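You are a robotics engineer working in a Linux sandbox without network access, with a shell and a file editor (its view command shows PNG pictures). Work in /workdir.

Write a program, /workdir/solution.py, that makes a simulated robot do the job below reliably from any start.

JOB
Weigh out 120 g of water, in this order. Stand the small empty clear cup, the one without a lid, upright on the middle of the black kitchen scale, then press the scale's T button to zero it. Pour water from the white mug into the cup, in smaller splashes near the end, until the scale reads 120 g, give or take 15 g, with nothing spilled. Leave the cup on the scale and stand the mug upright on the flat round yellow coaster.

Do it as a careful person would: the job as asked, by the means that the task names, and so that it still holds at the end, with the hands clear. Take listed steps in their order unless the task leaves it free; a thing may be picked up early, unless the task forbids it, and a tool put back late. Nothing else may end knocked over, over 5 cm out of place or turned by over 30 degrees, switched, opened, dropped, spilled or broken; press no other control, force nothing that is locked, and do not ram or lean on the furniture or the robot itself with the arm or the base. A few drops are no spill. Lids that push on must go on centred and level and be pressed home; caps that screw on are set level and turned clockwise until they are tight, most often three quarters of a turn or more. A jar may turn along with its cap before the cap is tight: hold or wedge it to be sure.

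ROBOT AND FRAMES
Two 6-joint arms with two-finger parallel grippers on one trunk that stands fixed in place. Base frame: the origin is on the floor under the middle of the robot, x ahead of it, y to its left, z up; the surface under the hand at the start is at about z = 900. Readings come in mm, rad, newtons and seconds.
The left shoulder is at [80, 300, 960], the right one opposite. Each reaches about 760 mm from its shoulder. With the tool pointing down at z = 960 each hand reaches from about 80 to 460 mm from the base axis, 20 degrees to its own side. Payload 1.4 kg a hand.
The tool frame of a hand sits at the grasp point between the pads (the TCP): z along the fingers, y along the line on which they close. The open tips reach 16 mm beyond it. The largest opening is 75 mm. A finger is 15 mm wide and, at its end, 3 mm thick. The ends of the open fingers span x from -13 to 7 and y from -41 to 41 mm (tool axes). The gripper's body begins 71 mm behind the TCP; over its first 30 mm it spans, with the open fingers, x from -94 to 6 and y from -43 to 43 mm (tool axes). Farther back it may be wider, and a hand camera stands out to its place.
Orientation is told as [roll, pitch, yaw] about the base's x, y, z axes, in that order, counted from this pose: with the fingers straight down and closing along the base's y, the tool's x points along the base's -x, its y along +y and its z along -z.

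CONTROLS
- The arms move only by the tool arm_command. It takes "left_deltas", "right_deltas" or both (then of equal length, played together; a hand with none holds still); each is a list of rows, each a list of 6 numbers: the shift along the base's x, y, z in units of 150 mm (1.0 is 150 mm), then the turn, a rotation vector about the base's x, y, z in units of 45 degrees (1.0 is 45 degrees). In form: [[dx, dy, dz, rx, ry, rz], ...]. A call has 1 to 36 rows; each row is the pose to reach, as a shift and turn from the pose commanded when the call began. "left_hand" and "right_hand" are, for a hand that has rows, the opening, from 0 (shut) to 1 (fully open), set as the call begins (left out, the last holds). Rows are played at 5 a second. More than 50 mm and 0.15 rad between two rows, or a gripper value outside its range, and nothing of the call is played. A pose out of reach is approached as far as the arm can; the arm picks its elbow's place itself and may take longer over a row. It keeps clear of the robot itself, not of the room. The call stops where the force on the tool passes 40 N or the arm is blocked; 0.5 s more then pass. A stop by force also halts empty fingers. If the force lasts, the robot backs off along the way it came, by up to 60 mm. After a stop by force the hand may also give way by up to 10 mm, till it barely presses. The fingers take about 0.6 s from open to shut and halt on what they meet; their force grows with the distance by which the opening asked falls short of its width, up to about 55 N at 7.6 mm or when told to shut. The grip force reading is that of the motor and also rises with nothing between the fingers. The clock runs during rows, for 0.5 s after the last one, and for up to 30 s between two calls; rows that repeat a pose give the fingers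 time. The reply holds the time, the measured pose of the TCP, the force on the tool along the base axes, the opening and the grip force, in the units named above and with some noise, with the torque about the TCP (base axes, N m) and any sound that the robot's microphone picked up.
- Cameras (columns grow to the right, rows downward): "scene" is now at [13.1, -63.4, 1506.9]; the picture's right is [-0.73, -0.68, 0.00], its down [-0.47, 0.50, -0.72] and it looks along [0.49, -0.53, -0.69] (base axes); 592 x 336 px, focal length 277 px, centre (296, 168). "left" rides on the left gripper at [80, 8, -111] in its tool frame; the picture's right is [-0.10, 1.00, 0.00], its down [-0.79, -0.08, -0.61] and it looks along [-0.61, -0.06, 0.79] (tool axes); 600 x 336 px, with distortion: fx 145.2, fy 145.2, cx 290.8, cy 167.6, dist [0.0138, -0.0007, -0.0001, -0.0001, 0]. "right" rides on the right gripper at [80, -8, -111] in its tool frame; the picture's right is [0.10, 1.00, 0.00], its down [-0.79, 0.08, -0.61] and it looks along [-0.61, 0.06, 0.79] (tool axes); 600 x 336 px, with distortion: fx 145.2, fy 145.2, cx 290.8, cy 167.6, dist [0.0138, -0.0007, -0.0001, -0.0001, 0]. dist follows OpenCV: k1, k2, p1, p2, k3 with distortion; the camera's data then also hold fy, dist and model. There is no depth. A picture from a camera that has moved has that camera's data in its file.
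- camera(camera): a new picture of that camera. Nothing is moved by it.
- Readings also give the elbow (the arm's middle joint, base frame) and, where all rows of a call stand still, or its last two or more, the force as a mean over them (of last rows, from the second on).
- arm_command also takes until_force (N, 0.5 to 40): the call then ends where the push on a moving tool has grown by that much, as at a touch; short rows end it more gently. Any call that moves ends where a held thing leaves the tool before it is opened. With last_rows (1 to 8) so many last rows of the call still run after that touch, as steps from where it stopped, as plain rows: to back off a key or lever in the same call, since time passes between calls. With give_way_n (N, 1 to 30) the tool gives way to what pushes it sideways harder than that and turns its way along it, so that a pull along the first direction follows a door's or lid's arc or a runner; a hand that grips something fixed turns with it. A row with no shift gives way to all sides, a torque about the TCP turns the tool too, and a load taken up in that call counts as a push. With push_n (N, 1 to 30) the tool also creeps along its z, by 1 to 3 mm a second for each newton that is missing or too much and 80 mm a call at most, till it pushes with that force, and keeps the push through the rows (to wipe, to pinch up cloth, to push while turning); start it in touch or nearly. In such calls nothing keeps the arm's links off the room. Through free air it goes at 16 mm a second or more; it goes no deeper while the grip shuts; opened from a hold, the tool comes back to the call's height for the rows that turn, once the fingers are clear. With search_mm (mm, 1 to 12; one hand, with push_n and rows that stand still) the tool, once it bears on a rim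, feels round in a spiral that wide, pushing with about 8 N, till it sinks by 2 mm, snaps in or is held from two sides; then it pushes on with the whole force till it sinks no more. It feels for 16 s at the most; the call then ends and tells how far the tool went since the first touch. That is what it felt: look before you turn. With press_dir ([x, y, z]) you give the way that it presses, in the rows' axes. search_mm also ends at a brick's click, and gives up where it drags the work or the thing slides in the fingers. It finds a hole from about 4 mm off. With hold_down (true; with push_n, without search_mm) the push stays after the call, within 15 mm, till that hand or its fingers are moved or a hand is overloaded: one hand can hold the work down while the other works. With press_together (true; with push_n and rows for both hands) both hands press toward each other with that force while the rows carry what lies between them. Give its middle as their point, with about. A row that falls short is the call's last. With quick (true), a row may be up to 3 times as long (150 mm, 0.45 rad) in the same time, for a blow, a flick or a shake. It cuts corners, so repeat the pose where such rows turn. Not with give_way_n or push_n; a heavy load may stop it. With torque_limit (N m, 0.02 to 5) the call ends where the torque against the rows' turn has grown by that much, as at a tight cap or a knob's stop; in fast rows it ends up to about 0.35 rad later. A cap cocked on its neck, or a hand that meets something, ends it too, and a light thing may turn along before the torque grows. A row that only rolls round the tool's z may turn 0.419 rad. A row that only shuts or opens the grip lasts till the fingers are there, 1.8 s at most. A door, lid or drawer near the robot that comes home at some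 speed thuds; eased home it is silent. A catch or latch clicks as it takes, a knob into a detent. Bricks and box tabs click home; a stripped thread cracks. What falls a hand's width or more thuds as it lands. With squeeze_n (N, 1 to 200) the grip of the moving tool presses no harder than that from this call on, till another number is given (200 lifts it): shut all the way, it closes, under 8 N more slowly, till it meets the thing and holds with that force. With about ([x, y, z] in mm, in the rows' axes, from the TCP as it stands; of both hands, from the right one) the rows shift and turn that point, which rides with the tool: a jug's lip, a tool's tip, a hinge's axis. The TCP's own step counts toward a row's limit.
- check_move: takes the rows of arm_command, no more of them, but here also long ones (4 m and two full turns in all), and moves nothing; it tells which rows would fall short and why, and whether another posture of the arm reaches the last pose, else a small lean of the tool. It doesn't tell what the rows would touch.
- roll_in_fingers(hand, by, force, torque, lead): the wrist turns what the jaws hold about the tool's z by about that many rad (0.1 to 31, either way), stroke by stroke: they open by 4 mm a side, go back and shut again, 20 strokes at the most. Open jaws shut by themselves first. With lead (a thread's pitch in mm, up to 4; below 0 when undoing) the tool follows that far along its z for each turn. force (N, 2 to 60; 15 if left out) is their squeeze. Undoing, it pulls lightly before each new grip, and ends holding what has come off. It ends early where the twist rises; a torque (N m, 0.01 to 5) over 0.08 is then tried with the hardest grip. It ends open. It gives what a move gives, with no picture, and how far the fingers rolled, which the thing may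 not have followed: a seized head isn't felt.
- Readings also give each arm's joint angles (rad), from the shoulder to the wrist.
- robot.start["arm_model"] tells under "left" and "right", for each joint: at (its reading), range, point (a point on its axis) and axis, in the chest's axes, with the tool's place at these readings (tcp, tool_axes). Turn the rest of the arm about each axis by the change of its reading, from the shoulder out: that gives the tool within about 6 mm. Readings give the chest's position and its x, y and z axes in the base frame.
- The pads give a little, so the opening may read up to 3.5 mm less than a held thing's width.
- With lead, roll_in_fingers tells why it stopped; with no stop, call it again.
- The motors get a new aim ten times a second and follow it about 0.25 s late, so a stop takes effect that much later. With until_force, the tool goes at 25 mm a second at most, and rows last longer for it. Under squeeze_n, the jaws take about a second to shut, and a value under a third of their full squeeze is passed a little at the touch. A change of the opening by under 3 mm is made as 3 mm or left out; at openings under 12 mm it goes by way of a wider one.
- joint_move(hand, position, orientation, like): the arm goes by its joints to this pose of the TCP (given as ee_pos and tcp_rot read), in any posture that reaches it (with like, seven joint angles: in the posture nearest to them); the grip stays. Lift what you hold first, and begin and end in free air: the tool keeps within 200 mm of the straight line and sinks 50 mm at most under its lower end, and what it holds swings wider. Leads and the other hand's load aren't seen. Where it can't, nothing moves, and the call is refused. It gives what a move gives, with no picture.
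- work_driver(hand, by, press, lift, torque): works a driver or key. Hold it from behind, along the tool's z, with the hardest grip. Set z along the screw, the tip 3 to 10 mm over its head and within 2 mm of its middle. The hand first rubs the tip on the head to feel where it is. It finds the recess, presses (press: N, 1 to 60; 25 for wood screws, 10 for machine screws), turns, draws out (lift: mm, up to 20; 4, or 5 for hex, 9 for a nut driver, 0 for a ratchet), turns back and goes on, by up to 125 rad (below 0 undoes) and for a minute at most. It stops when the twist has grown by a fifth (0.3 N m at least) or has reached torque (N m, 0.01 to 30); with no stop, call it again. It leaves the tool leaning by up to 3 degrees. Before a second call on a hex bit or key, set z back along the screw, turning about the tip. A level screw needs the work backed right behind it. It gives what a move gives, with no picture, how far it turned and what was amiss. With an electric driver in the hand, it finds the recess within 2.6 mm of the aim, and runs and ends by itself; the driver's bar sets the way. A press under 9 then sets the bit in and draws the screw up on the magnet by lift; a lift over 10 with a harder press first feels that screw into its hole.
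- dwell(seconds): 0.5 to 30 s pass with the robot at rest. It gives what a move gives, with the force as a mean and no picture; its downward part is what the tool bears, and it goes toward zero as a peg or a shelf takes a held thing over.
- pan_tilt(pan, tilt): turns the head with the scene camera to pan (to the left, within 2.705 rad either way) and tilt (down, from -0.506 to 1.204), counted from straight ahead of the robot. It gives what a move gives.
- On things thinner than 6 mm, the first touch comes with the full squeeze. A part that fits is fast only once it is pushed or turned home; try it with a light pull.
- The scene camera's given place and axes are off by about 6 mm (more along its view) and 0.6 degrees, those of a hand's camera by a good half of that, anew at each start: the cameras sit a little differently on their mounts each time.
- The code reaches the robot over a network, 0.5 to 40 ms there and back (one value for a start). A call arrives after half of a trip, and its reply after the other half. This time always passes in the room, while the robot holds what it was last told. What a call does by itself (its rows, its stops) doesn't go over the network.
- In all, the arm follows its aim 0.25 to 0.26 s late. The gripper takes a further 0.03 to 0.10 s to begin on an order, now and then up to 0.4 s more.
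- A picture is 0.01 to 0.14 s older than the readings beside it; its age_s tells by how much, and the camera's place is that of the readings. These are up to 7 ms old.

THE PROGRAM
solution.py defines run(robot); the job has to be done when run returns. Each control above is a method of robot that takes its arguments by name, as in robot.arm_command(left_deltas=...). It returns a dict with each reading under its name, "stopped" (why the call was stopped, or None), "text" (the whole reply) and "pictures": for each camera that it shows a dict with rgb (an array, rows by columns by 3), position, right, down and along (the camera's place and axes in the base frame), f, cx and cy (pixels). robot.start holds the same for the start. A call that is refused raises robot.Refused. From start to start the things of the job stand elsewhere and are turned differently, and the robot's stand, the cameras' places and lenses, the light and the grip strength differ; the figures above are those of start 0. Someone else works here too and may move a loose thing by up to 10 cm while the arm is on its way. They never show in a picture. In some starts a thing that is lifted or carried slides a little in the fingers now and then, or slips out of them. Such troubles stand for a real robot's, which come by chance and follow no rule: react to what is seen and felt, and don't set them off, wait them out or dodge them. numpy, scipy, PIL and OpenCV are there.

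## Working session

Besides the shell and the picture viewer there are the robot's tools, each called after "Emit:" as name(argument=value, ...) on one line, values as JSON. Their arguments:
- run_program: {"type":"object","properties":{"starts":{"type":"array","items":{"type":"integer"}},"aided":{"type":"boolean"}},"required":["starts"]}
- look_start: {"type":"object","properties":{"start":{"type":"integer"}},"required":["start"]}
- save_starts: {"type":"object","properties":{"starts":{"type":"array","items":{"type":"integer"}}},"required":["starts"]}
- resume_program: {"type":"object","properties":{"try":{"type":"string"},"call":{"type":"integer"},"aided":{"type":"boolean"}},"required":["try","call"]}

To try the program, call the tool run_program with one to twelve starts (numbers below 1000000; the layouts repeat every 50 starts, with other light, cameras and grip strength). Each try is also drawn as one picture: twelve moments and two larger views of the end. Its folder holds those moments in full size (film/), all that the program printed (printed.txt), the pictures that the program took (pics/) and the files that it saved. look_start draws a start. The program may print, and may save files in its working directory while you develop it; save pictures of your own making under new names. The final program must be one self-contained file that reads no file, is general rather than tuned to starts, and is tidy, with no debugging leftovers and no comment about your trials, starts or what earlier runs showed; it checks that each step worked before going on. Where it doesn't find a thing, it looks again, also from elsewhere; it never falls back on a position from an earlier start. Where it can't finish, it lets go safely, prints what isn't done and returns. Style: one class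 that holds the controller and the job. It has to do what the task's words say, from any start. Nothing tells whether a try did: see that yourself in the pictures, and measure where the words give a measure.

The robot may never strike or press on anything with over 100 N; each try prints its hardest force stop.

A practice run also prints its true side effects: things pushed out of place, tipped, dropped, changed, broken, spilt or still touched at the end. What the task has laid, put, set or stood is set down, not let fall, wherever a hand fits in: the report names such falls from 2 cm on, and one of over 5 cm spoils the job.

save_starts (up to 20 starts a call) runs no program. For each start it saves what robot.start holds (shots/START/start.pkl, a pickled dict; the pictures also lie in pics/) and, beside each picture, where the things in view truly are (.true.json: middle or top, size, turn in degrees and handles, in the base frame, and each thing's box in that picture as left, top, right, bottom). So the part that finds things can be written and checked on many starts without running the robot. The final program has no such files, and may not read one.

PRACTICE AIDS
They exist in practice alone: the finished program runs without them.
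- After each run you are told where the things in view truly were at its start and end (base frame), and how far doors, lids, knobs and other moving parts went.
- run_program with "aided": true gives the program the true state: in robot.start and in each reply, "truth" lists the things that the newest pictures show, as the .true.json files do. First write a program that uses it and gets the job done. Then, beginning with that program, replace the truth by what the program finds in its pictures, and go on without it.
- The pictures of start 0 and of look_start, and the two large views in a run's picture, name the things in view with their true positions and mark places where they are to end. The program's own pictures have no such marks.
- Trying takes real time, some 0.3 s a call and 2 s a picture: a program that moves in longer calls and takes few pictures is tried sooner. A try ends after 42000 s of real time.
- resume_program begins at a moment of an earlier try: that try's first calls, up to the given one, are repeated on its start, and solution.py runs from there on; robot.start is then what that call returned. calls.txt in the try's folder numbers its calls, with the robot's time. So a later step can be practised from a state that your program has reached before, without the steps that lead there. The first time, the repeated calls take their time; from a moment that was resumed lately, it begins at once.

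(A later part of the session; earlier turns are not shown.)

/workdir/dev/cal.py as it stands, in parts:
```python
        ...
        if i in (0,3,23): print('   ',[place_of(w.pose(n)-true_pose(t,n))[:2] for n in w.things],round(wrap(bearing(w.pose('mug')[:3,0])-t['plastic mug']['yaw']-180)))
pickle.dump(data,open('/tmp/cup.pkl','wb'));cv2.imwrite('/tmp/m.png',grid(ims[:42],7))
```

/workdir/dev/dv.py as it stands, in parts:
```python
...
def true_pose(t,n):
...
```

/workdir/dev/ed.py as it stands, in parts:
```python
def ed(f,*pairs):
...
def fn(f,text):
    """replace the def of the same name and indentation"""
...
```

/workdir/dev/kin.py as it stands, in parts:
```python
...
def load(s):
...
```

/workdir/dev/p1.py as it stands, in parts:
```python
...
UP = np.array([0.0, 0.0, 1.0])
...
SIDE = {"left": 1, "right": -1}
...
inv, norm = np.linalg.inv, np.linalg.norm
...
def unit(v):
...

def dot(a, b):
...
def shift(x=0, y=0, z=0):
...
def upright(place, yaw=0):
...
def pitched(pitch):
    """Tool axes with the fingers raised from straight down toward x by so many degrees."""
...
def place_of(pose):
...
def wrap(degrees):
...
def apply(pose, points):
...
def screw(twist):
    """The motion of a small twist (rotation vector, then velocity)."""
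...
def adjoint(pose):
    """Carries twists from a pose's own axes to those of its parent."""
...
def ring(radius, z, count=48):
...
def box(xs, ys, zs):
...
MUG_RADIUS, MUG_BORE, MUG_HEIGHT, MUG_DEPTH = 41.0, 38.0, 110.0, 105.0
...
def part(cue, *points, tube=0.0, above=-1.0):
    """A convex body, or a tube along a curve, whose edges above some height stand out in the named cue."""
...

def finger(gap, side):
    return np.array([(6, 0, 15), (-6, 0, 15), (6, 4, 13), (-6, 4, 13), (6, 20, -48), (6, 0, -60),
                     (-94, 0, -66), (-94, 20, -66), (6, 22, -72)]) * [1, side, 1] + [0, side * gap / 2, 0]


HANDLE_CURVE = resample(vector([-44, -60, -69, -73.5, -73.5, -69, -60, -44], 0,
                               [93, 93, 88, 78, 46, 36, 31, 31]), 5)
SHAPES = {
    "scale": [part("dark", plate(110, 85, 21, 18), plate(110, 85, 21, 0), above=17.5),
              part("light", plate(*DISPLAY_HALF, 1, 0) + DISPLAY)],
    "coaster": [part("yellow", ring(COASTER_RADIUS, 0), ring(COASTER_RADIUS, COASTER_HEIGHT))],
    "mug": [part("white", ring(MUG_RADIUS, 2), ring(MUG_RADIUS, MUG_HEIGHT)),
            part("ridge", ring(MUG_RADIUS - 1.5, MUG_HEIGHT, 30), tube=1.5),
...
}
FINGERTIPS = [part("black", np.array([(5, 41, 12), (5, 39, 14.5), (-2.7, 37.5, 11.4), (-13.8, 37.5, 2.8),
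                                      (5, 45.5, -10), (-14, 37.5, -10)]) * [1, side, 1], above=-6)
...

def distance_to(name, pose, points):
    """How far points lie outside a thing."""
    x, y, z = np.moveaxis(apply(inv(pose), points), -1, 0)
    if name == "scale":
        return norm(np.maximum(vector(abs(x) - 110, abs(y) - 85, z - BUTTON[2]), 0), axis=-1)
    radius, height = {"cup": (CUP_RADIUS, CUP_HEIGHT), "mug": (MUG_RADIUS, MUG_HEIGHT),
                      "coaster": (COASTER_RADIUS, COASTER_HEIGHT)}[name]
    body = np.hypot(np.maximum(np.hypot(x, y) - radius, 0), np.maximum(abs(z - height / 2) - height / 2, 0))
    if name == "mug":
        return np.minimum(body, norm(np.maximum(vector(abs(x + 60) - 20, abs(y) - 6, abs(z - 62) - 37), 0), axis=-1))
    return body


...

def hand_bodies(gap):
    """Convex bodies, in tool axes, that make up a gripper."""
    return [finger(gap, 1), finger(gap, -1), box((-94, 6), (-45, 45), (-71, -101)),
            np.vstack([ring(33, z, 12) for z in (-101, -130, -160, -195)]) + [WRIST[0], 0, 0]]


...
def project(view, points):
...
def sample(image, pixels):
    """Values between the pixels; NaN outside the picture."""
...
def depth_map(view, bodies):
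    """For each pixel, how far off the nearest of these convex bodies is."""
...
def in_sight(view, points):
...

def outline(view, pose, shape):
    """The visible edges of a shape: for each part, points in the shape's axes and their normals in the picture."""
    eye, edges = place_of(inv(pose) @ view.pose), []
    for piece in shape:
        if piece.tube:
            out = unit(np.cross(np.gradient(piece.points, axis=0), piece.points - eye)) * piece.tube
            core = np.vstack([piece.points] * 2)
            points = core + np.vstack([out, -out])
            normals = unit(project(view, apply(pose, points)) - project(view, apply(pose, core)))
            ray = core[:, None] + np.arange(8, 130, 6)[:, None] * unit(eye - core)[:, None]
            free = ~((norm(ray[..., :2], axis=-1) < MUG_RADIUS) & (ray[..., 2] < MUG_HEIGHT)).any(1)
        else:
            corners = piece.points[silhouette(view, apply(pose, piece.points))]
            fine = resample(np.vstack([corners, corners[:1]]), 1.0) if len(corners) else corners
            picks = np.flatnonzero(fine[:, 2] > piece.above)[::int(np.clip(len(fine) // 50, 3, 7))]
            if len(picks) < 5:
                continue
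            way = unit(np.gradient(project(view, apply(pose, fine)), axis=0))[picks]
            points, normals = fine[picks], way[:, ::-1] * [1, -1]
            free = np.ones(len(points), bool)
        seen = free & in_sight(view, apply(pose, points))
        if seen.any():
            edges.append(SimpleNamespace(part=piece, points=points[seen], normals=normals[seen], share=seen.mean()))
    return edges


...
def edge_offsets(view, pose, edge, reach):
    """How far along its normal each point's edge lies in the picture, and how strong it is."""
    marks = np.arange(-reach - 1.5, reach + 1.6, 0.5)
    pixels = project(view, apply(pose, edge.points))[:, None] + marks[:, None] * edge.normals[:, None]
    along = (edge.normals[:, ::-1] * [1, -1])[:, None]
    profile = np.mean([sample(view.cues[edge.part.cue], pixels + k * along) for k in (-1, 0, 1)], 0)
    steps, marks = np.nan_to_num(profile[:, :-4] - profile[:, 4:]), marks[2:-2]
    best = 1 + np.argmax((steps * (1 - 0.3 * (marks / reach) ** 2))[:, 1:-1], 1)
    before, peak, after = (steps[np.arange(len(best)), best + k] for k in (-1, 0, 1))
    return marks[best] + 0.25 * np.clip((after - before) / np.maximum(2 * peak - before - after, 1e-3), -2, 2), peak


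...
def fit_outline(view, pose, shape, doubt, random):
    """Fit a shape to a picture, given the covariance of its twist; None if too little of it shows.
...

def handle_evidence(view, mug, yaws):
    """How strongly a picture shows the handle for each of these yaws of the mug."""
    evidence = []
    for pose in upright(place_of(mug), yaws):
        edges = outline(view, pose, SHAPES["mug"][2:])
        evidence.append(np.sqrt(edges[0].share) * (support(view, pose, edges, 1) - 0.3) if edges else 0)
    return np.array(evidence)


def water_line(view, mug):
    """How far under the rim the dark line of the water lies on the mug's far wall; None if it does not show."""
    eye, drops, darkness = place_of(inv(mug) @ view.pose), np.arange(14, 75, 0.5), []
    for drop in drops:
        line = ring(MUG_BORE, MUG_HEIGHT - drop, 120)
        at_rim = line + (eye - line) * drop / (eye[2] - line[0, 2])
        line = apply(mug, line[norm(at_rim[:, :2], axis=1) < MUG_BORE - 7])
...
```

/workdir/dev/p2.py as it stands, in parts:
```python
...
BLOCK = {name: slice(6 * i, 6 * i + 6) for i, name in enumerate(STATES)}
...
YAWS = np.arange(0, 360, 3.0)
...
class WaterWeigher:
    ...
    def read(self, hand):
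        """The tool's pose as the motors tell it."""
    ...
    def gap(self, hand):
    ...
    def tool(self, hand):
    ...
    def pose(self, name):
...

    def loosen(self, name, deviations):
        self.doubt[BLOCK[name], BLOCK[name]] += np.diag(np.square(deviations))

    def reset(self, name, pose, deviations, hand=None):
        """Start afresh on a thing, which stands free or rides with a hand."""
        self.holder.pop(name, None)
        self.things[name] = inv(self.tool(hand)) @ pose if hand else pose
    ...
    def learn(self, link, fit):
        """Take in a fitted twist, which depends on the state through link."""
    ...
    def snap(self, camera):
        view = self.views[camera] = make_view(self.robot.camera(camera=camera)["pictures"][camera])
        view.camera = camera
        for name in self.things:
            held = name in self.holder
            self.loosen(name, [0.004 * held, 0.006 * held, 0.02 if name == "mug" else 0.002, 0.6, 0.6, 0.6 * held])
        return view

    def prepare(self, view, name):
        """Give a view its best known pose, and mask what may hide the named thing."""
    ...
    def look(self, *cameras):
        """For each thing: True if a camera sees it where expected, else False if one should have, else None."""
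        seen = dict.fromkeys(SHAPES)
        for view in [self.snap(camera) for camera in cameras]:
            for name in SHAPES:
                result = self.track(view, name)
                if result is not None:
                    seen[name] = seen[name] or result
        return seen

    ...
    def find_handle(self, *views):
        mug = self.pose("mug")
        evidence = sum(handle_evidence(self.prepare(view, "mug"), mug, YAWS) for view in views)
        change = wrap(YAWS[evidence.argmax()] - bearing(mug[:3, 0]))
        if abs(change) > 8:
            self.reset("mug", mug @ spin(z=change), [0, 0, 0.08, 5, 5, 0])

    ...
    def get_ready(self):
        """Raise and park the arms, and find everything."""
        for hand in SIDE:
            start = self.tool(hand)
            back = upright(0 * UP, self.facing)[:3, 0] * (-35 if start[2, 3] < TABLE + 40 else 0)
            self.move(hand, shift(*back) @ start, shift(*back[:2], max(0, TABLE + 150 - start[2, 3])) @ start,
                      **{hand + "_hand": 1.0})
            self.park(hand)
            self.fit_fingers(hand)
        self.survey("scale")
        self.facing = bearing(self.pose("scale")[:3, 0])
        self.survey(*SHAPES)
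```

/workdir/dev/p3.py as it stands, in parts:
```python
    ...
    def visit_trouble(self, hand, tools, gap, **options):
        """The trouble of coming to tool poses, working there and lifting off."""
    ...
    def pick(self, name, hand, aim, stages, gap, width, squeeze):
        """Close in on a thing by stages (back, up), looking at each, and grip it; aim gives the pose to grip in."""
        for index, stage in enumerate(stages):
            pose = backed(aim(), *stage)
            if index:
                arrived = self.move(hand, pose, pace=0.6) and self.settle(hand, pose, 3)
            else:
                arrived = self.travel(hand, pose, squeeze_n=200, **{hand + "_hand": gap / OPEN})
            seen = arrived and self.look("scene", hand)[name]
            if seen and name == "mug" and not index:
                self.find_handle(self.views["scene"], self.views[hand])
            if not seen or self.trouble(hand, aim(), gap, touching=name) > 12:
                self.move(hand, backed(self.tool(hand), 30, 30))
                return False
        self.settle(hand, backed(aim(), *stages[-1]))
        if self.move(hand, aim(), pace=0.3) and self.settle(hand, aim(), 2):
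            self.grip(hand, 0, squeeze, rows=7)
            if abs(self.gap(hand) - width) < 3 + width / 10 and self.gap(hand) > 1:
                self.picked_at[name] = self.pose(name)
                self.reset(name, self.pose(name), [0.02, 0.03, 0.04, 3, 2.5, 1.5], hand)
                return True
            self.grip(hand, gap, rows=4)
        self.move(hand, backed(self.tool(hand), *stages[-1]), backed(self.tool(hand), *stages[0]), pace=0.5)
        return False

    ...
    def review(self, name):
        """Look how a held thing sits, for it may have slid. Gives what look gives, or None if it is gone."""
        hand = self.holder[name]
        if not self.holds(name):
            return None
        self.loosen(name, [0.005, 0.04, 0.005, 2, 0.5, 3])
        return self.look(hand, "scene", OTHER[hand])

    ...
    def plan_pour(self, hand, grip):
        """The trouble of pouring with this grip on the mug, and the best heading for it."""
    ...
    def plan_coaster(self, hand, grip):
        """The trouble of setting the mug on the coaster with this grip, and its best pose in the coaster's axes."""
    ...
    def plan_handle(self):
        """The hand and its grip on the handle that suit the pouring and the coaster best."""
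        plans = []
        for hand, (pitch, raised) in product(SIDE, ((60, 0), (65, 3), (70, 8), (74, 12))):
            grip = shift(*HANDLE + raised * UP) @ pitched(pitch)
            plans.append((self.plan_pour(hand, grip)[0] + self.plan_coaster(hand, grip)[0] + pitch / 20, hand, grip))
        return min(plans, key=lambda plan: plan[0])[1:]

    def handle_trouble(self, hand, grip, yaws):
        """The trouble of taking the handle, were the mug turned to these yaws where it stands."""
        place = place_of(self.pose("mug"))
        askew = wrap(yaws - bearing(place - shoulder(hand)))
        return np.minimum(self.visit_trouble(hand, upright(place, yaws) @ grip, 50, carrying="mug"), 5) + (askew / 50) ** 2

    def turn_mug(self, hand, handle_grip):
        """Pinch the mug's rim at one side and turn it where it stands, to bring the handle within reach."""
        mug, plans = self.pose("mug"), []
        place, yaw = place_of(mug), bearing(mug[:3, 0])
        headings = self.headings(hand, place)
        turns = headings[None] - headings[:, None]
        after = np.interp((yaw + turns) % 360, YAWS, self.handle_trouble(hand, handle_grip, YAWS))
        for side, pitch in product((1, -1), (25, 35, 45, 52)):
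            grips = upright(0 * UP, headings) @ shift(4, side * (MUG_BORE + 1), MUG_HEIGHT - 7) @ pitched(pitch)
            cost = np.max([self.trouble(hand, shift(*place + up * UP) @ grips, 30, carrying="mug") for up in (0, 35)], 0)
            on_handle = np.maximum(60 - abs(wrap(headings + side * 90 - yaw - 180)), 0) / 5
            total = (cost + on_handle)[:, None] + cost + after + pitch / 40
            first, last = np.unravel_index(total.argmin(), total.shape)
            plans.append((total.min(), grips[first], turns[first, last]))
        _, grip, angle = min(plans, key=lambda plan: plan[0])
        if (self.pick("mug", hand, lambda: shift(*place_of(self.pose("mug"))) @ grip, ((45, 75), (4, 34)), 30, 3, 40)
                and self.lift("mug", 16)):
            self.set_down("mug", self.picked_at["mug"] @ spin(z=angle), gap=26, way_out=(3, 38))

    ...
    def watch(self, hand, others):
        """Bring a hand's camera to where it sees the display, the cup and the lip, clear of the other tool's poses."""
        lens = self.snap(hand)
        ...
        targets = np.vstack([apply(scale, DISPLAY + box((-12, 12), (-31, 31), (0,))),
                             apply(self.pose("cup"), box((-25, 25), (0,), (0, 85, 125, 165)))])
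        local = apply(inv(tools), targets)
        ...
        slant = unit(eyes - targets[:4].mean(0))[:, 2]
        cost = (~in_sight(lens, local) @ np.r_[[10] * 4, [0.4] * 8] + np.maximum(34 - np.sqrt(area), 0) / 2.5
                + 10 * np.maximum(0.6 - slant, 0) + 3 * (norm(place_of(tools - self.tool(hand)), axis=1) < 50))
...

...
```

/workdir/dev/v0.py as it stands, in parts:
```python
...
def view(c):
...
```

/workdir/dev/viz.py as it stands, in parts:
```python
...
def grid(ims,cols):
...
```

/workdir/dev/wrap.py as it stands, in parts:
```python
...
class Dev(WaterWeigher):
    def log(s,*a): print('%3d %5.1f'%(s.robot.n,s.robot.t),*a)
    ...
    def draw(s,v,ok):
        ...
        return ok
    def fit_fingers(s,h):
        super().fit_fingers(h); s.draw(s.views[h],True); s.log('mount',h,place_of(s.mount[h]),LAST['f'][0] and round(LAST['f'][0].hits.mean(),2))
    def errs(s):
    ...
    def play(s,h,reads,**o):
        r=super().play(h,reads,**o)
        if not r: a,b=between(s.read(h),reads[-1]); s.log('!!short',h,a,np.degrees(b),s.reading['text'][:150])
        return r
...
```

```bash
cd /workdir; grep -v '^$' runs/011_start4/printed.txt | cut -c1-230; echo; grep -v '^$' runs/011_start9/printed.txt | cut -c1-230 | tail -28
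```

```text
  1   2.2  travel left [ 171.  507. 1070.] az 61 pitch 29 strain 0.00
  3   6.0 mount left [ 1.9  1.3 -3.6] 0.94
  4   8.1  travel right [ 184. -500. 1070.] az -58 pitch 29 strain 0.00
  6  11.7 mount right [0. 0. 0.] 0.47
  8  12.9 find ['scale'] -> True [538.1  88.3 900. ]
  8  12.9 find ['coaster'] -> True [656.2 -89.5 900. ]
  8  12.9 find ['mug'] -> True [ 498.  -209.9  900. ]
  8  12.9 find ['cup'] -> True [545.5 276.5 900. ]
  8  12.9 survey ['scale'] -> None  sc+100/1 co+100/0 mu+95/0 cu+98/0 cup[3 2 0] mug[-2  0  0] yaw+0
 10  19.1 survey ['scale', 'coaster', 'mug', 'cup'] -> None  sc+100/0 co+100/0 mu+94/0 cu+92/0 cup[4 3 0] mug[-2  0  0] yaw+0
 11  19.1   look S sc+100/0 co+100/0 mu+94/0 cu+90/0   E  cup[4 3 0] mug[-1  0  0] yaw+0
 11  19.1  travel left [ 457.  282. 1058.] az -2 pitch 52 strain 0.00
 16  26.0   look S sc+100/0 co+100/0 mu+94/0 cu+100/0 |L sc+94/0 co+73/2 mu+68/1 cu+69/0   E  cup[3 2 0] mug[-2 -1  0] yaw+0
 20  29.4   look S sc+100/0 co+100/0 mu+92/0 cu+76/0 |L sc+96/0 co+53/0 cu+73/0   E  cup[3 2 0] mug[-2 -2  0] yaw+0
 24  37.1 pick ['cup', 'left', 75.0, 67.0, 8] -> True gap 67.2 cup[3 4 0] tilt 0.0/0 mug[-2 -2  0] yaw+0
 29  40.4   look L sc+97/0 co+51/0 cu+61/0 |S sc+100/0 co+100/0 mu+92/0 cu?29/0 |R   E  cup[0 3 1] tilt 0.6/0 mug[-2 -2  0] yaw+0
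 29  40.4  travel left [558.  88. 982.] az -23 pitch 52 strain 0.00
 34  46.1   look L sc+95/0 co-50/0 mu-49/3 cu+64/0 |S co+100/0 mu+92/0 cu+100/0 |R   E  cup[ 1  0 -1] tilt 0.9/1 mug[-2 -1  0] yaw+0
 36  49.0 let_go cup ([549.0, 89.0, 962.0], 1, [919.0, 1006.0]) [1.0, -0.1, 1.4]
 39  54.0 set_down ['cup', 'scale'] -> True 
 39  54.0  travel left [ 180.  502. 1070.] az 59 pitch 30 strain 0.00
 41  59.1 survey ['scale', 'cup'] -> None  sc+100/0 co+100/0 mu+92/0 cu+77/0 cup[1 0 0] mug[-2 -1  0] yaw+0
 41  59.1  travel left [430.  48. 986.] az -34 pitch 19 strain 0.10
 44  64.6   look S co+100/0 mu+92/0 |L sc+98/0 co+61/0 mu+68/3 cu+71/1   E  cup[2 1 0] mug[-3 -2  0] yaw+0
 48  67.6   look S co+100/0 mu+92/0 |L sc+98/0 co+100/0 mu+70/0 cu+59/0   E  cup[2 1 0] mug[-3 -2  0] yaw+0
 53  75.3   shown left 0
 54  75.3   shown scene None
 54  75.3  travel left [ 180.  502. 1070.] az 59 pitch 30 strain 0.00
 55  80.9 tare [] -> None 
 56  80.9 survey ['scale', 'cup', 'mug', 'coaster'] -> None  sc+100/0 co+100/0 mu+92/0 cu+83/0 cup[2 1 0] mug[-3 -2  0] yaw+0
 57  80.9  travel right [ 349. -190. 1068.] az -7 pitch 60 strain 0.00
 61  86.2   look S sc+100/0 co+100/0 mu+94/0 cu+79/0 |R sc+83/1 co+86/0 mu+91/0 cu+49/1   E  cup[1 1 0] mug[-3 -2  0] yaw+0
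 62  87.8 pick ['mug', 'right', 50, 10.5, 200] -> False gap 50.0 cup[1 1 0] mug[36 -9  0] yaw+172
 62  87.8  travel right [ 175. -505. 1070.] az -60 pitch 29 strain 0.00
 64  91.5 survey ['scale', 'cup', 'mug', 'coaster'] -> None  sc+100/0 co+100/0 mu+94/0 cu+73/0 cup[1 1 0] mug[ 35 -10   0] yaw+168
 64  91.5  travel right [ 451. -243. 1078.] az 79 pitch 51 strain 1.41
 69  99.9   look S sc+100/0 co+100/0 mu+89/0 cu+77/0 |R sc+64/0 co+89/4 mu+75/2 cu+72/0   E  cup[1 1 0] mug[ 33 -10   0] yaw+167
 73 103.0   look S sc+100/0 co+100/0 mu+96/0 cu+71/0 |R sc?12/0 co+100/0 mu+57/2 cu?36/0   E  cup[1 1 0] mug[-5 -1  0] yaw+0
 78 108.8   settle True right 5 [-1.   0.6  2.8] [ 0.  -0.3  0.2]
 83 116.8 pick ['mug', 'right', 30, 3, 40] -> True gap 5.6 cup[1 1 0] mug[-15  -7   0] tilt 0.0/1 yaw-26
 91 123.1   look R sc?0/1 co+92/0 mu-22/0 |S sc+100/0 co+100/0 mu-16/2 cu+75/0 |L   E  cup[1 1 0] mug[-13  -9  -1] tilt 0.3/1 yaw-26
 91 123.1  travel right [ 522. -184. 1021.] az -40 pitch 52 strain 0.00
 98 137.9   look R co+88/3 mu-36/2 |S sc+100/0 co+100/0 mu+100/3 cu+77/0 |L   E  cup[2 1 0] mug[ 0 -1  5] tilt 0.8/2 yaw-25
105 146.7   settle True right 5 [-0.1  0.1 -4.7] [-0.1  0.5  0.1]
105 146.7 let_go mug ([502.0, -192.0, 956.0], 2, [898.0, 1013.0]) [-2.0, 0.2, 3.5]
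108 151.4 set_down ['mug'] -> True 
108 151.4 turn_mug ['right'] -> None 
108 151.4  travel right [ 175. -505. 1070.] az -60 pitch 29 strain 0.00
110 156.2 survey ['scale', 'cup', 'mug', 'coaster'] -> None  sc+100/0 co+100/0 mu+95/1 cu+79/0 cup[2 1 0] mug[ 4 -4  0] yaw-25
110 156.2  travel right [ 443. -204. 1078.] az -52 pitch 52 strain 0.95
115 162.8   look S sc+100/0 co+100/0 mu+100/0 cu+73/0 |R co+100/0 mu+76/0   E  cup[ 2  0 -1] mug[ 4 -4  0] yaw-24
118 164.7   look S sc+100/0 co+100/0 mu+100/0 cu+79/0 |R co+79/2 mu+67/2   E  cup[ 2  0 -1] mug[-2 -2  0] yaw+0
123 174.3 pick ['mug', 'right', 30, 3, 40] -> False gap 29.7 cup[ 2  0 -1] mug[-10   3   0] yaw+7
123 174.3 turn_mug ['right'] -> None 
123 174.3  travel right [ 175. -505. 1070.] az -60 pitch 29 strain 0.00
125 178.5 survey ['scale', 'cup', 'mug', 'coaster'] -> None  sc+100/0 co+100/0 mu+69/1 cu+73/0 cup[ 2  0 -1] mug[-9  2  0] yaw+7
125 178.5  travel right [ 445. -211. 1078.] az -49 pitch 45 strain 0.77
128 182.8   look S sc+100/0 co+100/0 mu+71/0 cu+75/0 |R co+96/0 mu+73/2   E  cup[ 2  0 -1] mug[-8  1  0] yaw+6
131 184.7   look S sc+100/0 co+100/0 mu+78/0 cu+77/0 |R co+97/2 mu+82/1   E  cup[ 2  0 -1] mug[-4 -2  0] yaw+0
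134 190.6 pick ['mug', 'right', 30, 3, 40] -> True gap 5.6 cup[ 2  0 -1] mug[-18   4  -1] tilt 0.0/2 yaw+12
140 194.4   look R co+100/0 mu-38/5 |S sc+100/0 co+100/0 mu+100/7 cu+69/0 |L   E  cup[ 2  0 -1] mug[-12   2   7] tilt 2.2/1 yaw+10
140 194.4  travel right [ 534. -239. 1014.] az 57 pitch 46 strain 0.00
147 208.2   look R sc?43/0 co+100/1 mu-44/0 |S sc+100/0 co+100/0 mu+88/2 cu+75/0 |L   E  cup[ 2  0 -1] mug[-5 -7  1] tilt 2.8/3 yaw+10
152 214.7 let_go mug ([487.0, -208.0, 957.0], 3, [899.0, 1016.0]) [-0.3, -0.4, 0.5]
155 219.5 set_down ['mug'] -> True 
155 219.5 turn_mug ['right'] -> None 
155 219.5  travel right [ 175. -505. 1070.] az -60 pitch 29 strain 0.00
157 225.2 survey ['scale', 'cup', 'mug', 'coaster'] -> None  sc+100/0 co+100/0 mu+91/7 cu+75/0 cup[ 2  0 -1] mug[-3 -2  0] yaw+0
157 225.2  travel right [ 364. -170. 1068.] az -17 pitch 59 strain 0.00
161 230.7   look S sc+100/0 co+100/0 cu+75/0 |R sc+81/0 co+100/0 mu+79/0 cu+47/0   E  cup[ 1  0 -1] mug[-4 -2  0] yaw+0
165 234.2   look S sc+100/0 co+100/0 mu+81/0 cu+69/0 |R sc-45/0 co+100/0 mu+61/0 cu+51/1   E  cup[ 1  0 -1] mug[-3 -2  0] yaw+0
173 245.4 pick ['mug', 'right', 50, 10.5, 200] -> True gap 9.8 cup[ 1  0 -1] mug[-4 -3  0] tilt 0.0/0 yaw+0
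174 245.4  travel left [375. 201. 993.] az 21 pitch 17 strain 0.00
176 249.7   look L sc+97/0 co+66/1 cu+73/0   E  cup[ 1  0 -1] mug[-4 -3  0] tilt 0.1/0 yaw+0
182 254.3   look R sc-48/0 co+100/0 mu-46/2 cu+66/0 |S sc+100/0 co+100/0 mu?31/4 cu+77/0 |L sc+97/0 co+66/0 cu+73/0   E  cup[ 2  1 -1] mug[-3 -3  1] tilt 0.5/1 yaw+0
182 254.3  travel right [ 566.  -42. 1014.] az 38 pitch 60 strain 0.00
191 268.2   look R sc+75/1 co+83/1 mu-48/0 cu+47/0 |S sc+100/0 co+100/0 mu+100/0 cu+79/0 |L sc+92/0 co+73/0 mu+81/1 cu+66/0   E  cup[ 1  1 -1] mug[-1 -2  2] tilt 1.6/1 yaw+1
194 274.6   shown left 0
196 275.9   shown left 0
196 275.9 read_weight ['left'] -> 0 
199 275.9   look R sc+94/1 co+100/1 mu+58/0 cu+60/0 |S sc+100/0 mu+95/0 cu+75/0 |L sc+84/0 co+72/0 mu+70/1 cu+66/0   E  cup[ 1  1 -1] mug[-1 -1  2] tilt 43.0/42
201 278.6 plan_splash [78.0] -> [49.3 52.3 59.3 59.8 60.3 60.8 61.3 61.7 62.2 62.7 63.2 63.7 64.2 64.7 65.2 65.6 66.1 66.6 67.1 60.1 57. ] in_mug 245
203 280.1   shown left 0
205 281.4   shown left 0
205 281.4 read_weight ['left'] -> 0 
206 288.1  travel right [ 582. -115.  985.] az 20 pitch 60 strain 0.00
211 297.2   look R sc+58/0 co+100/0 mu-44/0 cu-29/0 |S sc+100/0 co+100/0 mu+97/0 cu+88/0 |L sc+97/0 co+100/0 mu+90/0 cu+56/0   E  cup[ 2  1 -1] mug[ 1 -4  0] tilt 1.4/2 yaw+0
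214 301.3 let_go mug ([628.0, -94.0, 959.0], 1, [904.0, 1015.0]) [0.1, 1.2, -1.1]
217 306.9 set_down ['mug', 'coaster', 50] -> True 
217 306.9  travel right [ 175. -505. 1070.] az -60 pitch 29 strain 0.00
219 314.0  travel left [ 180.  502. 1070.] az 59 pitch 30 strain 0.00
221 317.9 survey ['mug'] -> None  sc+100/0 co+100/0 mu+80/0 cu+86/0 cup[ 2  1 -1] mug[-1 -3  0] yaw+0
221 317.9 END
cpu 14 {'left': array([-0.9,  0.1, -0.6,  0.4, -1.8,  1. ]), 'right': array([-0.3,  1.7, -1.7,  3.4,  1.2, -2.4])}

left_ft_force: [-1.2, 1.5, 0.6]
left_moment: [-0.01, -0.07, -0.0
 95 185.5 pick ['mug', 'left', 30, 3, 40] -> False gap 29.9 cup[ 1  0 -1] mug[-5 -5  0] yaw-16
 95 185.5 turn_mug ['left'] -> None 
 95 185.5  travel left [ 180.  502. 1070.] az 59 pitch 30 strain 0.00
 97 191.9 survey ['scale', 'cup', 'mug', 'coaster'] -> None  sc+100/0 co+100/0 mu+91/0 cu+73/0 cup[1 0 0] mug[-5 -5  0] yaw-16
 97 191.9  travel left [ 471. -216. 1078.] az -60 pitch 51 strain 2.07
 98 198.1 !!short left [ -7.7 -94.3   1.5] [-1.1 -0.7 -7.5] time_s: 198.1
left_ee_pos: [475.1, -133.2, 1085.6]
left_tcp_rot: [0.133, -0.915, -1.072]
left_ft_force: [-1.8, 3.3, 1.0]
left_moment: [-0.06, -0.06, 0
 99 199.4 pick ['mug', 'left', 30, 3, 40] -> False gap 29.9 cup[1 0 0] mug[-5 -5  0] yaw-16
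 99 199.4 turn_mug ['left'] -> None 
 99 199.4  travel left [ 180.  502. 1070.] az 59 pitch 30 strain 0.00
!!EXC Traceback (most recent call last):
  File "solution.py", line 1282, in run
    try: w.run(); w.log('END')
         ~~~~~^^
  File "solution.py", line 1201, in run
    self.pour()
    ~~~~~~~~~^^
  File "solution.py", line 1148, in pour
    hand = self.take_mug()
  File "solution.py", line 1093, in take_mug
    raise RuntimeError("cannot get hold of the mug")
RuntimeError: cannot get hold of the mug
cpu 9 {'left': array([ 1.6,  0.7, -0.7,  2.4,  2.3, -3.5]), 'right': array([0., 0., 0., 0., 0., 0.])}
```

```bash
cd /workdir; cat > dev/ov.py <<'E'
import sys,glob,cv2,numpy as np
from viz import grid
# ov.py COLS SCALE RUN_START:n,n,n ...
cols=int(sys.argv[1]); sc=float(sys.argv[2]); ims=[]
for a in sys.argv[3:]:
    r,ns=a.split(':'); r,s=r.split('_')
    for n in ns.split(','):
        f=glob.glob(f'/workdir/runs/{int(r):03d}_start{s}/o{int(n):03d}_*')[0]; im=cv2.imread(f)
        im=cv2.resize(im[170:470,400:850],(840,560),interpolation=cv2.INTER_CUBIC) if 'scene' in f else im[112:,180:1020]
        im=cv2.resize(im,None,fx=sc,fy=sc,interpolation=cv2.INTER_AREA); cv2.putText(im,s+':'+n,(3,16),0,0.6,(255,0,255),2); ims.append(im)
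cv2.imwrite('/tmp/m.png',grid(ims,cols))
E
./py dev/ov.py 3 0.7 11_4:6,61,73,89,90,165,180,197,199; ls runs/011_start4/pics | head -8;  ls runs/011_start4/pics | wc -l; sed -n 1,3p runs/011_start4/calls.txt
```

```text
000_left.json
000_left.png
000_right.json
000_right.png
000_scene.json
000_scene.png
004_left.json
004_left.png
160
1 2.2 s arm_command
2 6.0 s arm_command
3 6.0 s camera
```

View /tmp/m.png

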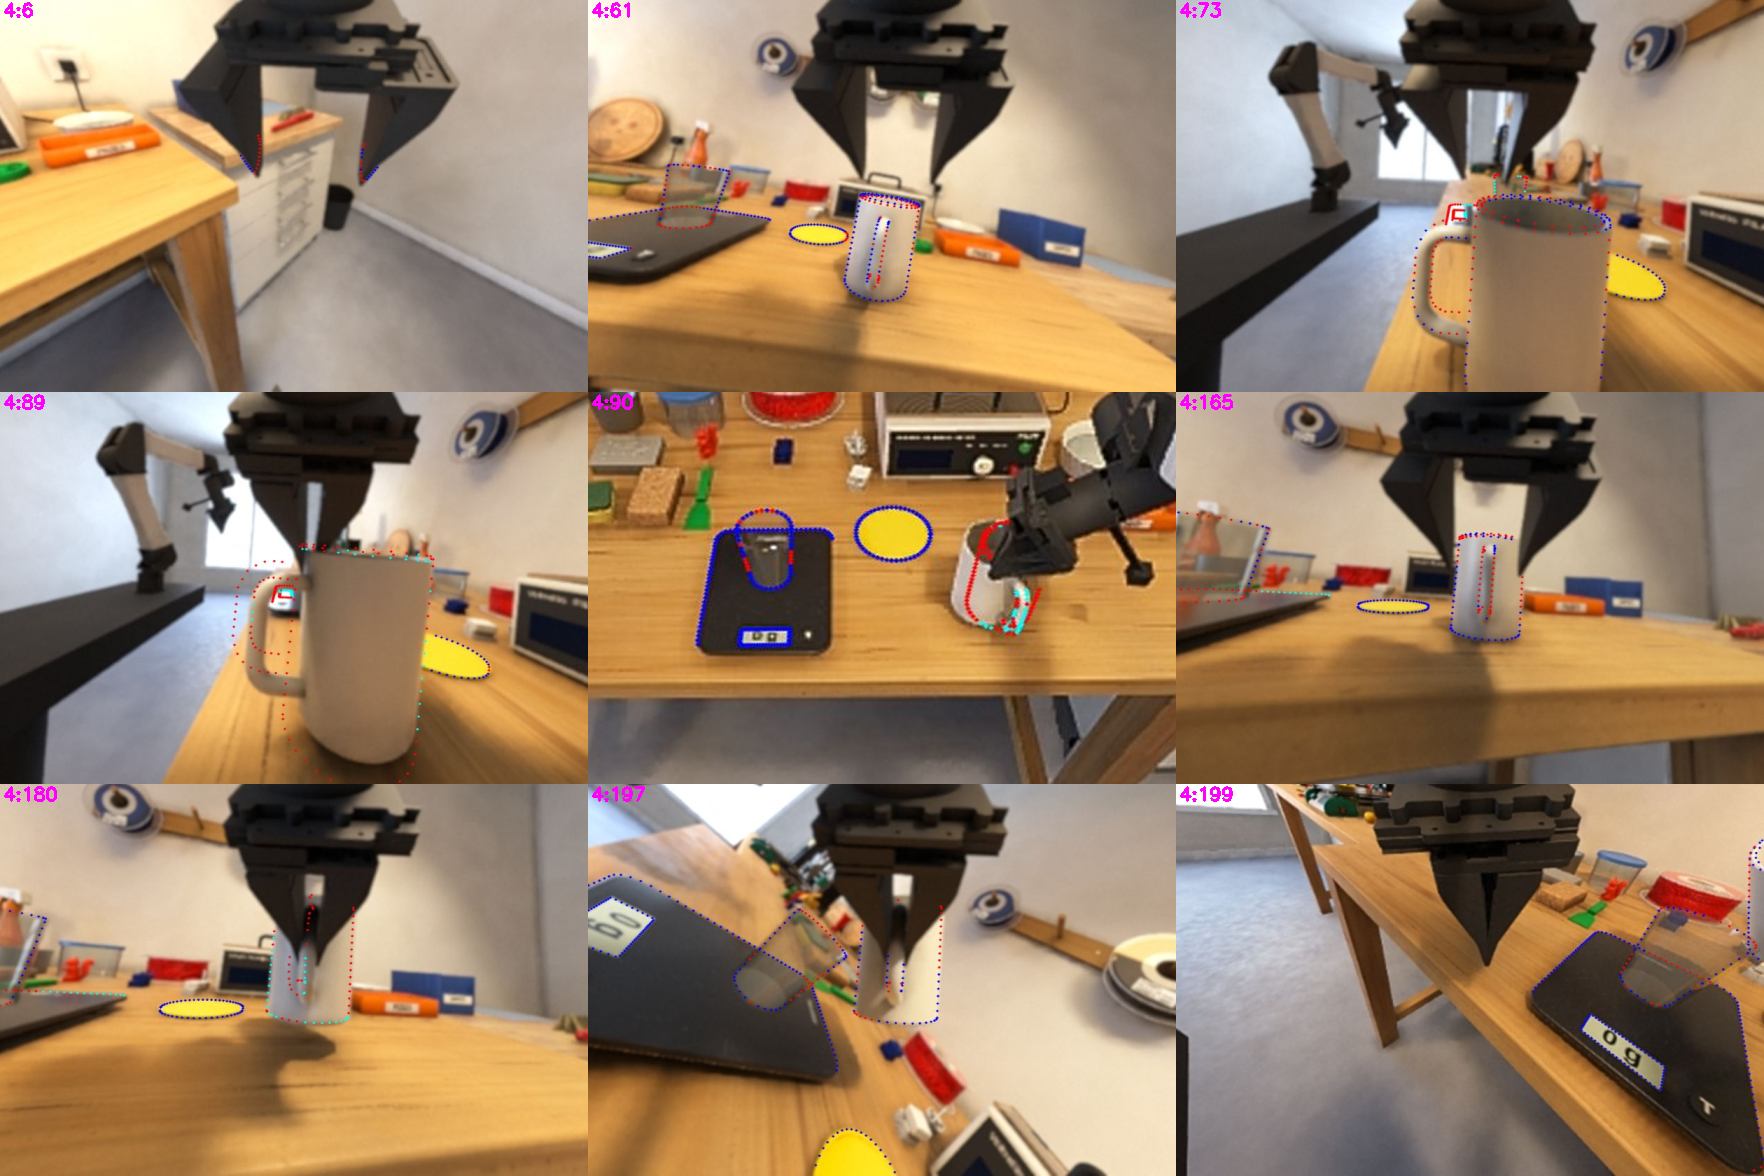

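```bash
cd /workdir; ./py - <<'E'
from ed import *
import re
s=open('dev/p1.py').read()
a=s.index('FINGERTIPS = '); b=s.index('def distance_to')
s=s[:a]+'\n\n'+s[b:]
a=s.index('def finger(gap'); b=s.index('HANDLE_CURVE = '); f=s[a:b]; s=s[:a]+s[b:]
s=s.replace('def hand_bodies(gap):',f+'''def finger_backs(gap):
    """The outer edges of the fingers as a hand's own camera sees them."""
    back = np.array([(5, 1.5, 14.5), (5, 3, 12), (5, 17, -40), (5, 8, -40), (-2.7, 0, 11.4)]) + [0, gap / 2, 0]
    return [part("black", back * [1, side, 1], above=-38) for side in (1, -1)]


def hand_bodies(gap):''')
open('dev/p1.py','w').write(s)
ed('p1','''    best = 1 + np.argmax(''','''    if edge.part.cue == "white":
        steps = np.maximum(steps, -0.6 * steps)
    best = 1 + np.argmax(''')
fn('p1','''
def handle_evidence(view, mug, yaws):
    """How strongly a picture shows the handle, as a white ridge, for each of these yaws of the mug."""
    cue, eye = view.cues["white"], place_of(view.pose)
    body = apply(mug, SHAPES["mug"][0].points)
    core = apply(upright(place_of(mug), yaws), HANDLE_CURVE + 2 * UP)
    out = 11 * unit(np.cross(np.gradient(core, axis=1), core - eye))
    middle, one, other = (sample(cue, project(view, core + k * out)) for k in (0, 1, -1))
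    white = np.median(np.nan_to_num(sample(cue, project(view, apply(mug, ring(25, 60))))))
    beside = sample(depth_map(view, [body]), project(view, core)) > 5000
    before = dot(core - place_of(mug), unit((eye - place_of(mug)) * [1, 1, 0])) > 20
    ridge = middle - (one + other) / 2
    votes = np.where(beside, np.minimum(ridge - 0.5, middle - 0.45 * white).clip(-1, 1), 0.5 * before * ridge.clip(-1, 1))
    return np.nansum(votes * in_sight(view, core), 1)
''')
fn('p2','''
    def loosen(self, name, deviations):
        """Add doubt to a part of the state; for a held thing it is told in the tool's axes."""
        carry = adjoint(inv(self.things[name])) if name in self.holder else np.eye(6)
        self.doubt[BLOCK[name], BLOCK[name]] += carry * np.square(deviations) @ carry.T
''')
fn('p2','''
    def fit_fingers(self, view):
        """Learn how a hand's camera sits on its mount from the outline of its fingers."""
        hand = self.prepare(view, None).camera
        view.depth = depth_map(view, [])
        link = np.zeros((6, len(self.doubt)))
        link[:, BLOCK[hand]] = -adjoint(inv(self.tool(hand)) @ view.pose)
        fit = fit_outline(view, self.tool(hand), finger_backs(self.gap(hand)), link @ self.doubt @ link.T, self.random)
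        if fit and fit.hits.mean() > 0.35:
            self.learn(link, fit)
''')
ed('p2','''            held = name in self.holder
            self.loosen(name, [0.004 * held, 0.006 * held, 0.02 if name == "mug" else 0.002, 0.6, 0.6, 0.6 * held])
''','''            if name not in self.holder:
                self.loosen(name, [0, 0, 0.02 if name == "mug" else 0.002, 0.5, 0.5, 0])
''','''            for name in SHAPES:
                result = self.track''','''            if view.camera in SIDE and self.gap(view.camera) > 25 and view.camera not in self.holder.values():
                self.fit_fingers(view)
            for name in SHAPES:
                result = self.track''','self.fit_fingers(hand)','self.fit_fingers(self.snap(hand))')
ed('p3','''if abs(self.gap(hand) - width) < 3 + width / 10 and self.gap(hand) > 1:''','if abs(self.gap(hand) - width) < 4 + width / 30:',
'[0.02, 0.03, 0.04, 3, 2.5, 1.5], hand','[0.06, 0.03, 0.05, 1.5, 2.5, 1.5], hand',
'[0.005, 0.04, 0.005, 2, 0.5, 3]','[0.01, 0.03, 0.01, 2, 0.3, 2]',
'''@ shift(4, side * (MUG_BORE + 1), MUG_HEIGHT - 7) @ pitched(pitch)''','''@ shift(0, side * (MUG_BORE + 1), MUG_HEIGHT - 16) @ pitched(pitch)
            grips = grips @ shift(z=-12)''','(4, 34)), 30, 3, 40)','(4, 34)), 30, 5.2, 40)',
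'''            plans.append((self.plan_pour(hand, grip)[0] + self.plan_coaster(hand, grip)[0] + pitch / 20, hand, grip))''',
'''            cost = self.plan_pour(hand, grip)[0] + self.plan_coaster(hand, grip)[0] + pitch / 20
            plans.append((cost + self.handle_trouble(hand, grip, YAWS, 99).min(), hand, grip))''',
'def handle_trouble(self, hand, grip, yaws):','def handle_trouble(self, hand, grip, yaws, cap=5):',
'''        return np.minimum(self.visit_trouble(hand, upright(place, yaws) @ grip, 50, carrying="mug"), 5) + (askew / 50) ** 2''',
'''        cost = self.visit_trouble(hand, upright(place, yaws) @ grip, 50, carrying="mug")
        return np.minimum(cost, cap) + (askew / 50) ** 2''',
'''apply(self.pose("cup"), box((-25, 25), (0,), (0, 85, 125, 165)))])''','''place_of(self.pose("cup")) + box((-35, 35), (0,), (0, 85)),
                             place_of(self.pose("cup")) + box((-45, 45), (-45, 45), (165,))])''','[0.4] * 8','[0.8] * 8')
ed('wrap','''    def fit_fingers(s,h):
        super().fit_fingers(h); s.draw(s.views[h],True); s.log('mount',h,place_of(s.mount[h]),LAST['f'][0] and round(LAST['f'][0].hits.mean(),2))''','''    def fit_fingers(s,v):
        super().fit_fingers(v); s.draw(v,True); v.txt+=' f%d%s'%(LAST['f'][0].hits.mean()*100,place_of(s.mount[v.camera]))''',",s.reading['text'][:150])",")")
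E
cat > /tmp/t.py <<'E'
from dv import *
exec(open('/workdir/dev/p2.py').read())
class Fake:
    def camera(s,camera): return s.start
ims=[]; rnd=np.random.default_rng(0); out=[]
for st in range(1,50):
    d,t=load(st); r=Fake(); r.start=d; w=WaterWeigher(r); v=w.prepare(w.snap('scene'),'mug')
    if 'plastic mug' not in t: continue
    T=true_pose(t,'mug'); f=fit_outline(v,T,SHAPES['mug'][:2],np.diag([1e-5]*3+[150,150,1]),rnd)
    if not f or f.share<.7: continue
    P=T@screw(f.twist); e=handle_evidence(v,P,YAWS); y=t['plastic mug']['yaw']; err=wrap(YAWS-y-180)
    out.append((abs(y),'%d:%d(%.0f/%.0f)'%(y,err[e.argmax()],e.max(),e[abs(err)>40].max())))
print(*[o[1] for o in sorted(out)])
E
./py /tmp/t.py
```

```text
0:153(3/3) -1:163(3/3) 2:-179(5/5) 3:153(5/5) 9:147(4/4) -18:153(5/5) -32:-175(4/4) -35:-169(3/3) -40:169(5/5) 41:4(17/3) -42:-180(5/5) -48:-168(4/4) 49:2(18/4) 55:8(19/5) 61:8(19/2) 68:4(19/3) 73:5(18/4) -77:-1(10/4) 78:6(19/3) 81:9(20/4) -82:-2(7/4) 90:3(19/3) -94:-110(4/4) 94:2(19/4) -97:-5(18/3) -97:-5(19/3) 97:2(20/3) -110:-7(17/5) -113:-4(19/4) 124:-1(15/6) 130:2(10/2) -139:-8(19/5) 140:-2(9/0) -143:-1(17/3) 143:4(10/2) 149:-2(10/0) -150:-3(18/5) -155:2(13/3) 155:1(10/0) 162:0(10/0) -170:2(9/5) -173:-4(8/4) 173:-2(10/3) 176:4(9/3) 177:-3(10/3) -179:-4(9/5)
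```

```bash
cd /workdir; ./py - <<'E'
from ed import *
fn('p1','''
def handle_evidence(view, mug, yaws):
    """How strongly a picture shows the handle, as a white ridge, for each of these yaws of the mug."""
    cue, eye = view.cues["white"], place_of(view.pose)
    core = apply(upright(place_of(mug), yaws), HANDLE_CURVE + 2 * UP)
    out = 11 * unit(np.cross(np.gradient(core, axis=1), core - eye))
    middle, one, other = (sample(cue, project(view, core + k * out)) for k in (0, 1, -1))
    white = np.median(np.nan_to_num(sample(cue, project(view, apply(mug, ring(25, 60))))))
    behind, before = (meets_mug(core - place_of(mug), way * (eye - core)) for way in (1, -1))
    ridge = middle - (one + other) / 2
    votes = np.where(before, np.tanh(ridge / 2 - 0.2), np.tanh(np.minimum(ridge / 2 - 0.2, middle - 0.4 * white)))
    return np.nansum(votes * (in_sight(view, core) & ~behind), 1)
''')
ed('p1','''            ray = core[:, None] + np.arange(8, 130, 6)[:, None] * unit(eye - core)[:, None]
            free = ~((norm(ray[..., :2], axis=-1) < MUG_RADIUS) & (ray[..., 2] < MUG_HEIGHT)).any(1)
''','''            free = ~meets_mug(core, eye - core)
''','def outline(view','''def meets_mug(points, ways):
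    """Whether rays from points run into the mug's body, all in its axes."""
    rays = points[..., None, :] + np.arange(3, 130, 3)[:, None] * unit(ways)[..., None, :]
    return ((norm(rays[..., :2], axis=-1) < MUG_RADIUS) & (abs(2 * rays[..., 2] - MUG_HEIGHT) < MUG_HEIGHT)).any(-1)


def outline(view''')
E
./py /tmp/t.py
```

```text
0:0(2/-1) -1:1(6/-2) 2:133(3/3) 3:0(6/2) 9:0(5/-1) -18:0(2/1) -32:-1(5/-0) -35:2(5/-3) -40:-2(4/3) 41:4(17/-1) -42:0(3/3) -48:0(5/2) 49:5(16/-2) 55:8(19/1) 61:5(18/-1) 68:7(20/-1) 73:8(20/-1) -77:-1(10/1) 78:6(19/0) 81:6(20/1) -82:-2(9/-0) 90:6(20/-3) -94:-137(1/1) 94:5(21/-1) -97:-5(18/-1) -97:-5(18/-2) 97:5(19/-3) -110:-7(16/4) -113:-7(18/1) 124:2(18/2) 130:2(13/-1) -139:-8(19/2) 140:-2(13/-1) -143:-4(18/-4) 143:1(14/-3) 149:-2(16/-2) -150:-3(20/2) -155:-4(16/-1) 155:-2(15/-2) 162:0(17/-1) -170:-1(14/5) -173:-4(14/3) 173:-2(16/1) 176:1(15/0) 177:0(15/3) -179:-4(10/2)
```

```bash
cd /workdir; sed -i 's/HANDLE_CURVE + 2 \* UP/HANDLE_CURVE/' dev/p1.py; sed -i 's/abs(change) > 8/abs(change) > 14/' dev/p2.py; ./py /tmp/t.py; ./build dry; cat > dev/sum.sh <<'E'
#!/bin/bash
for d in /workdir/runs/$(printf %03d $1)_start*; do echo "== $(basename $d)"; grep -E "${2:-!!|Error|pick|let_go|settle False|END|find .*False|shown .* None|strain (1|0\.9)}" $d/printed.txt | cut -c1-${3:-170}; done
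E
chmod +x dev/sum.sh
```

```text
0:0(3/-1) -1:1(5/-2) 2:4(3/3) 3:0(5/1) 9:-3(5/0) -18:3(1/-1) -32:-1(4/-1) -35:2(5/-4) -40:22(3/2) 41:4(17/-1) -42:0(3/2) -48:-3(4/-0) 49:2(17/-1) 55:5(19/-0) 61:5(18/0) 68:4(20/0) 73:5(20/-1) -77:-1(11/-0) 78:6(19/2) 81:3(20/1) -82:-2(8/1) 90:3(20/-3) -94:-113(1/1) 94:5(21/-0) -97:-2(18/-2) -97:-2(19/0) 97:5(19/-1) -110:-4(16/3) -113:-4(18/-0) 124:2(19/0) 130:2(14/-0) -139:-5(19/1) 140:-2(14/-1) -143:-4(18/-4) 143:1(14/-3) 149:-2(16/-1) -150:0(20/4) -155:-4(17/-2) 155:-2(16/-1) 162:0(17/0) -170:-1(15/4) -173:-4(16/2) 173:-2(17/2) 176:1(15/3) 177:0(16/4) -179:-4(11/3)
1306 solution.py
```

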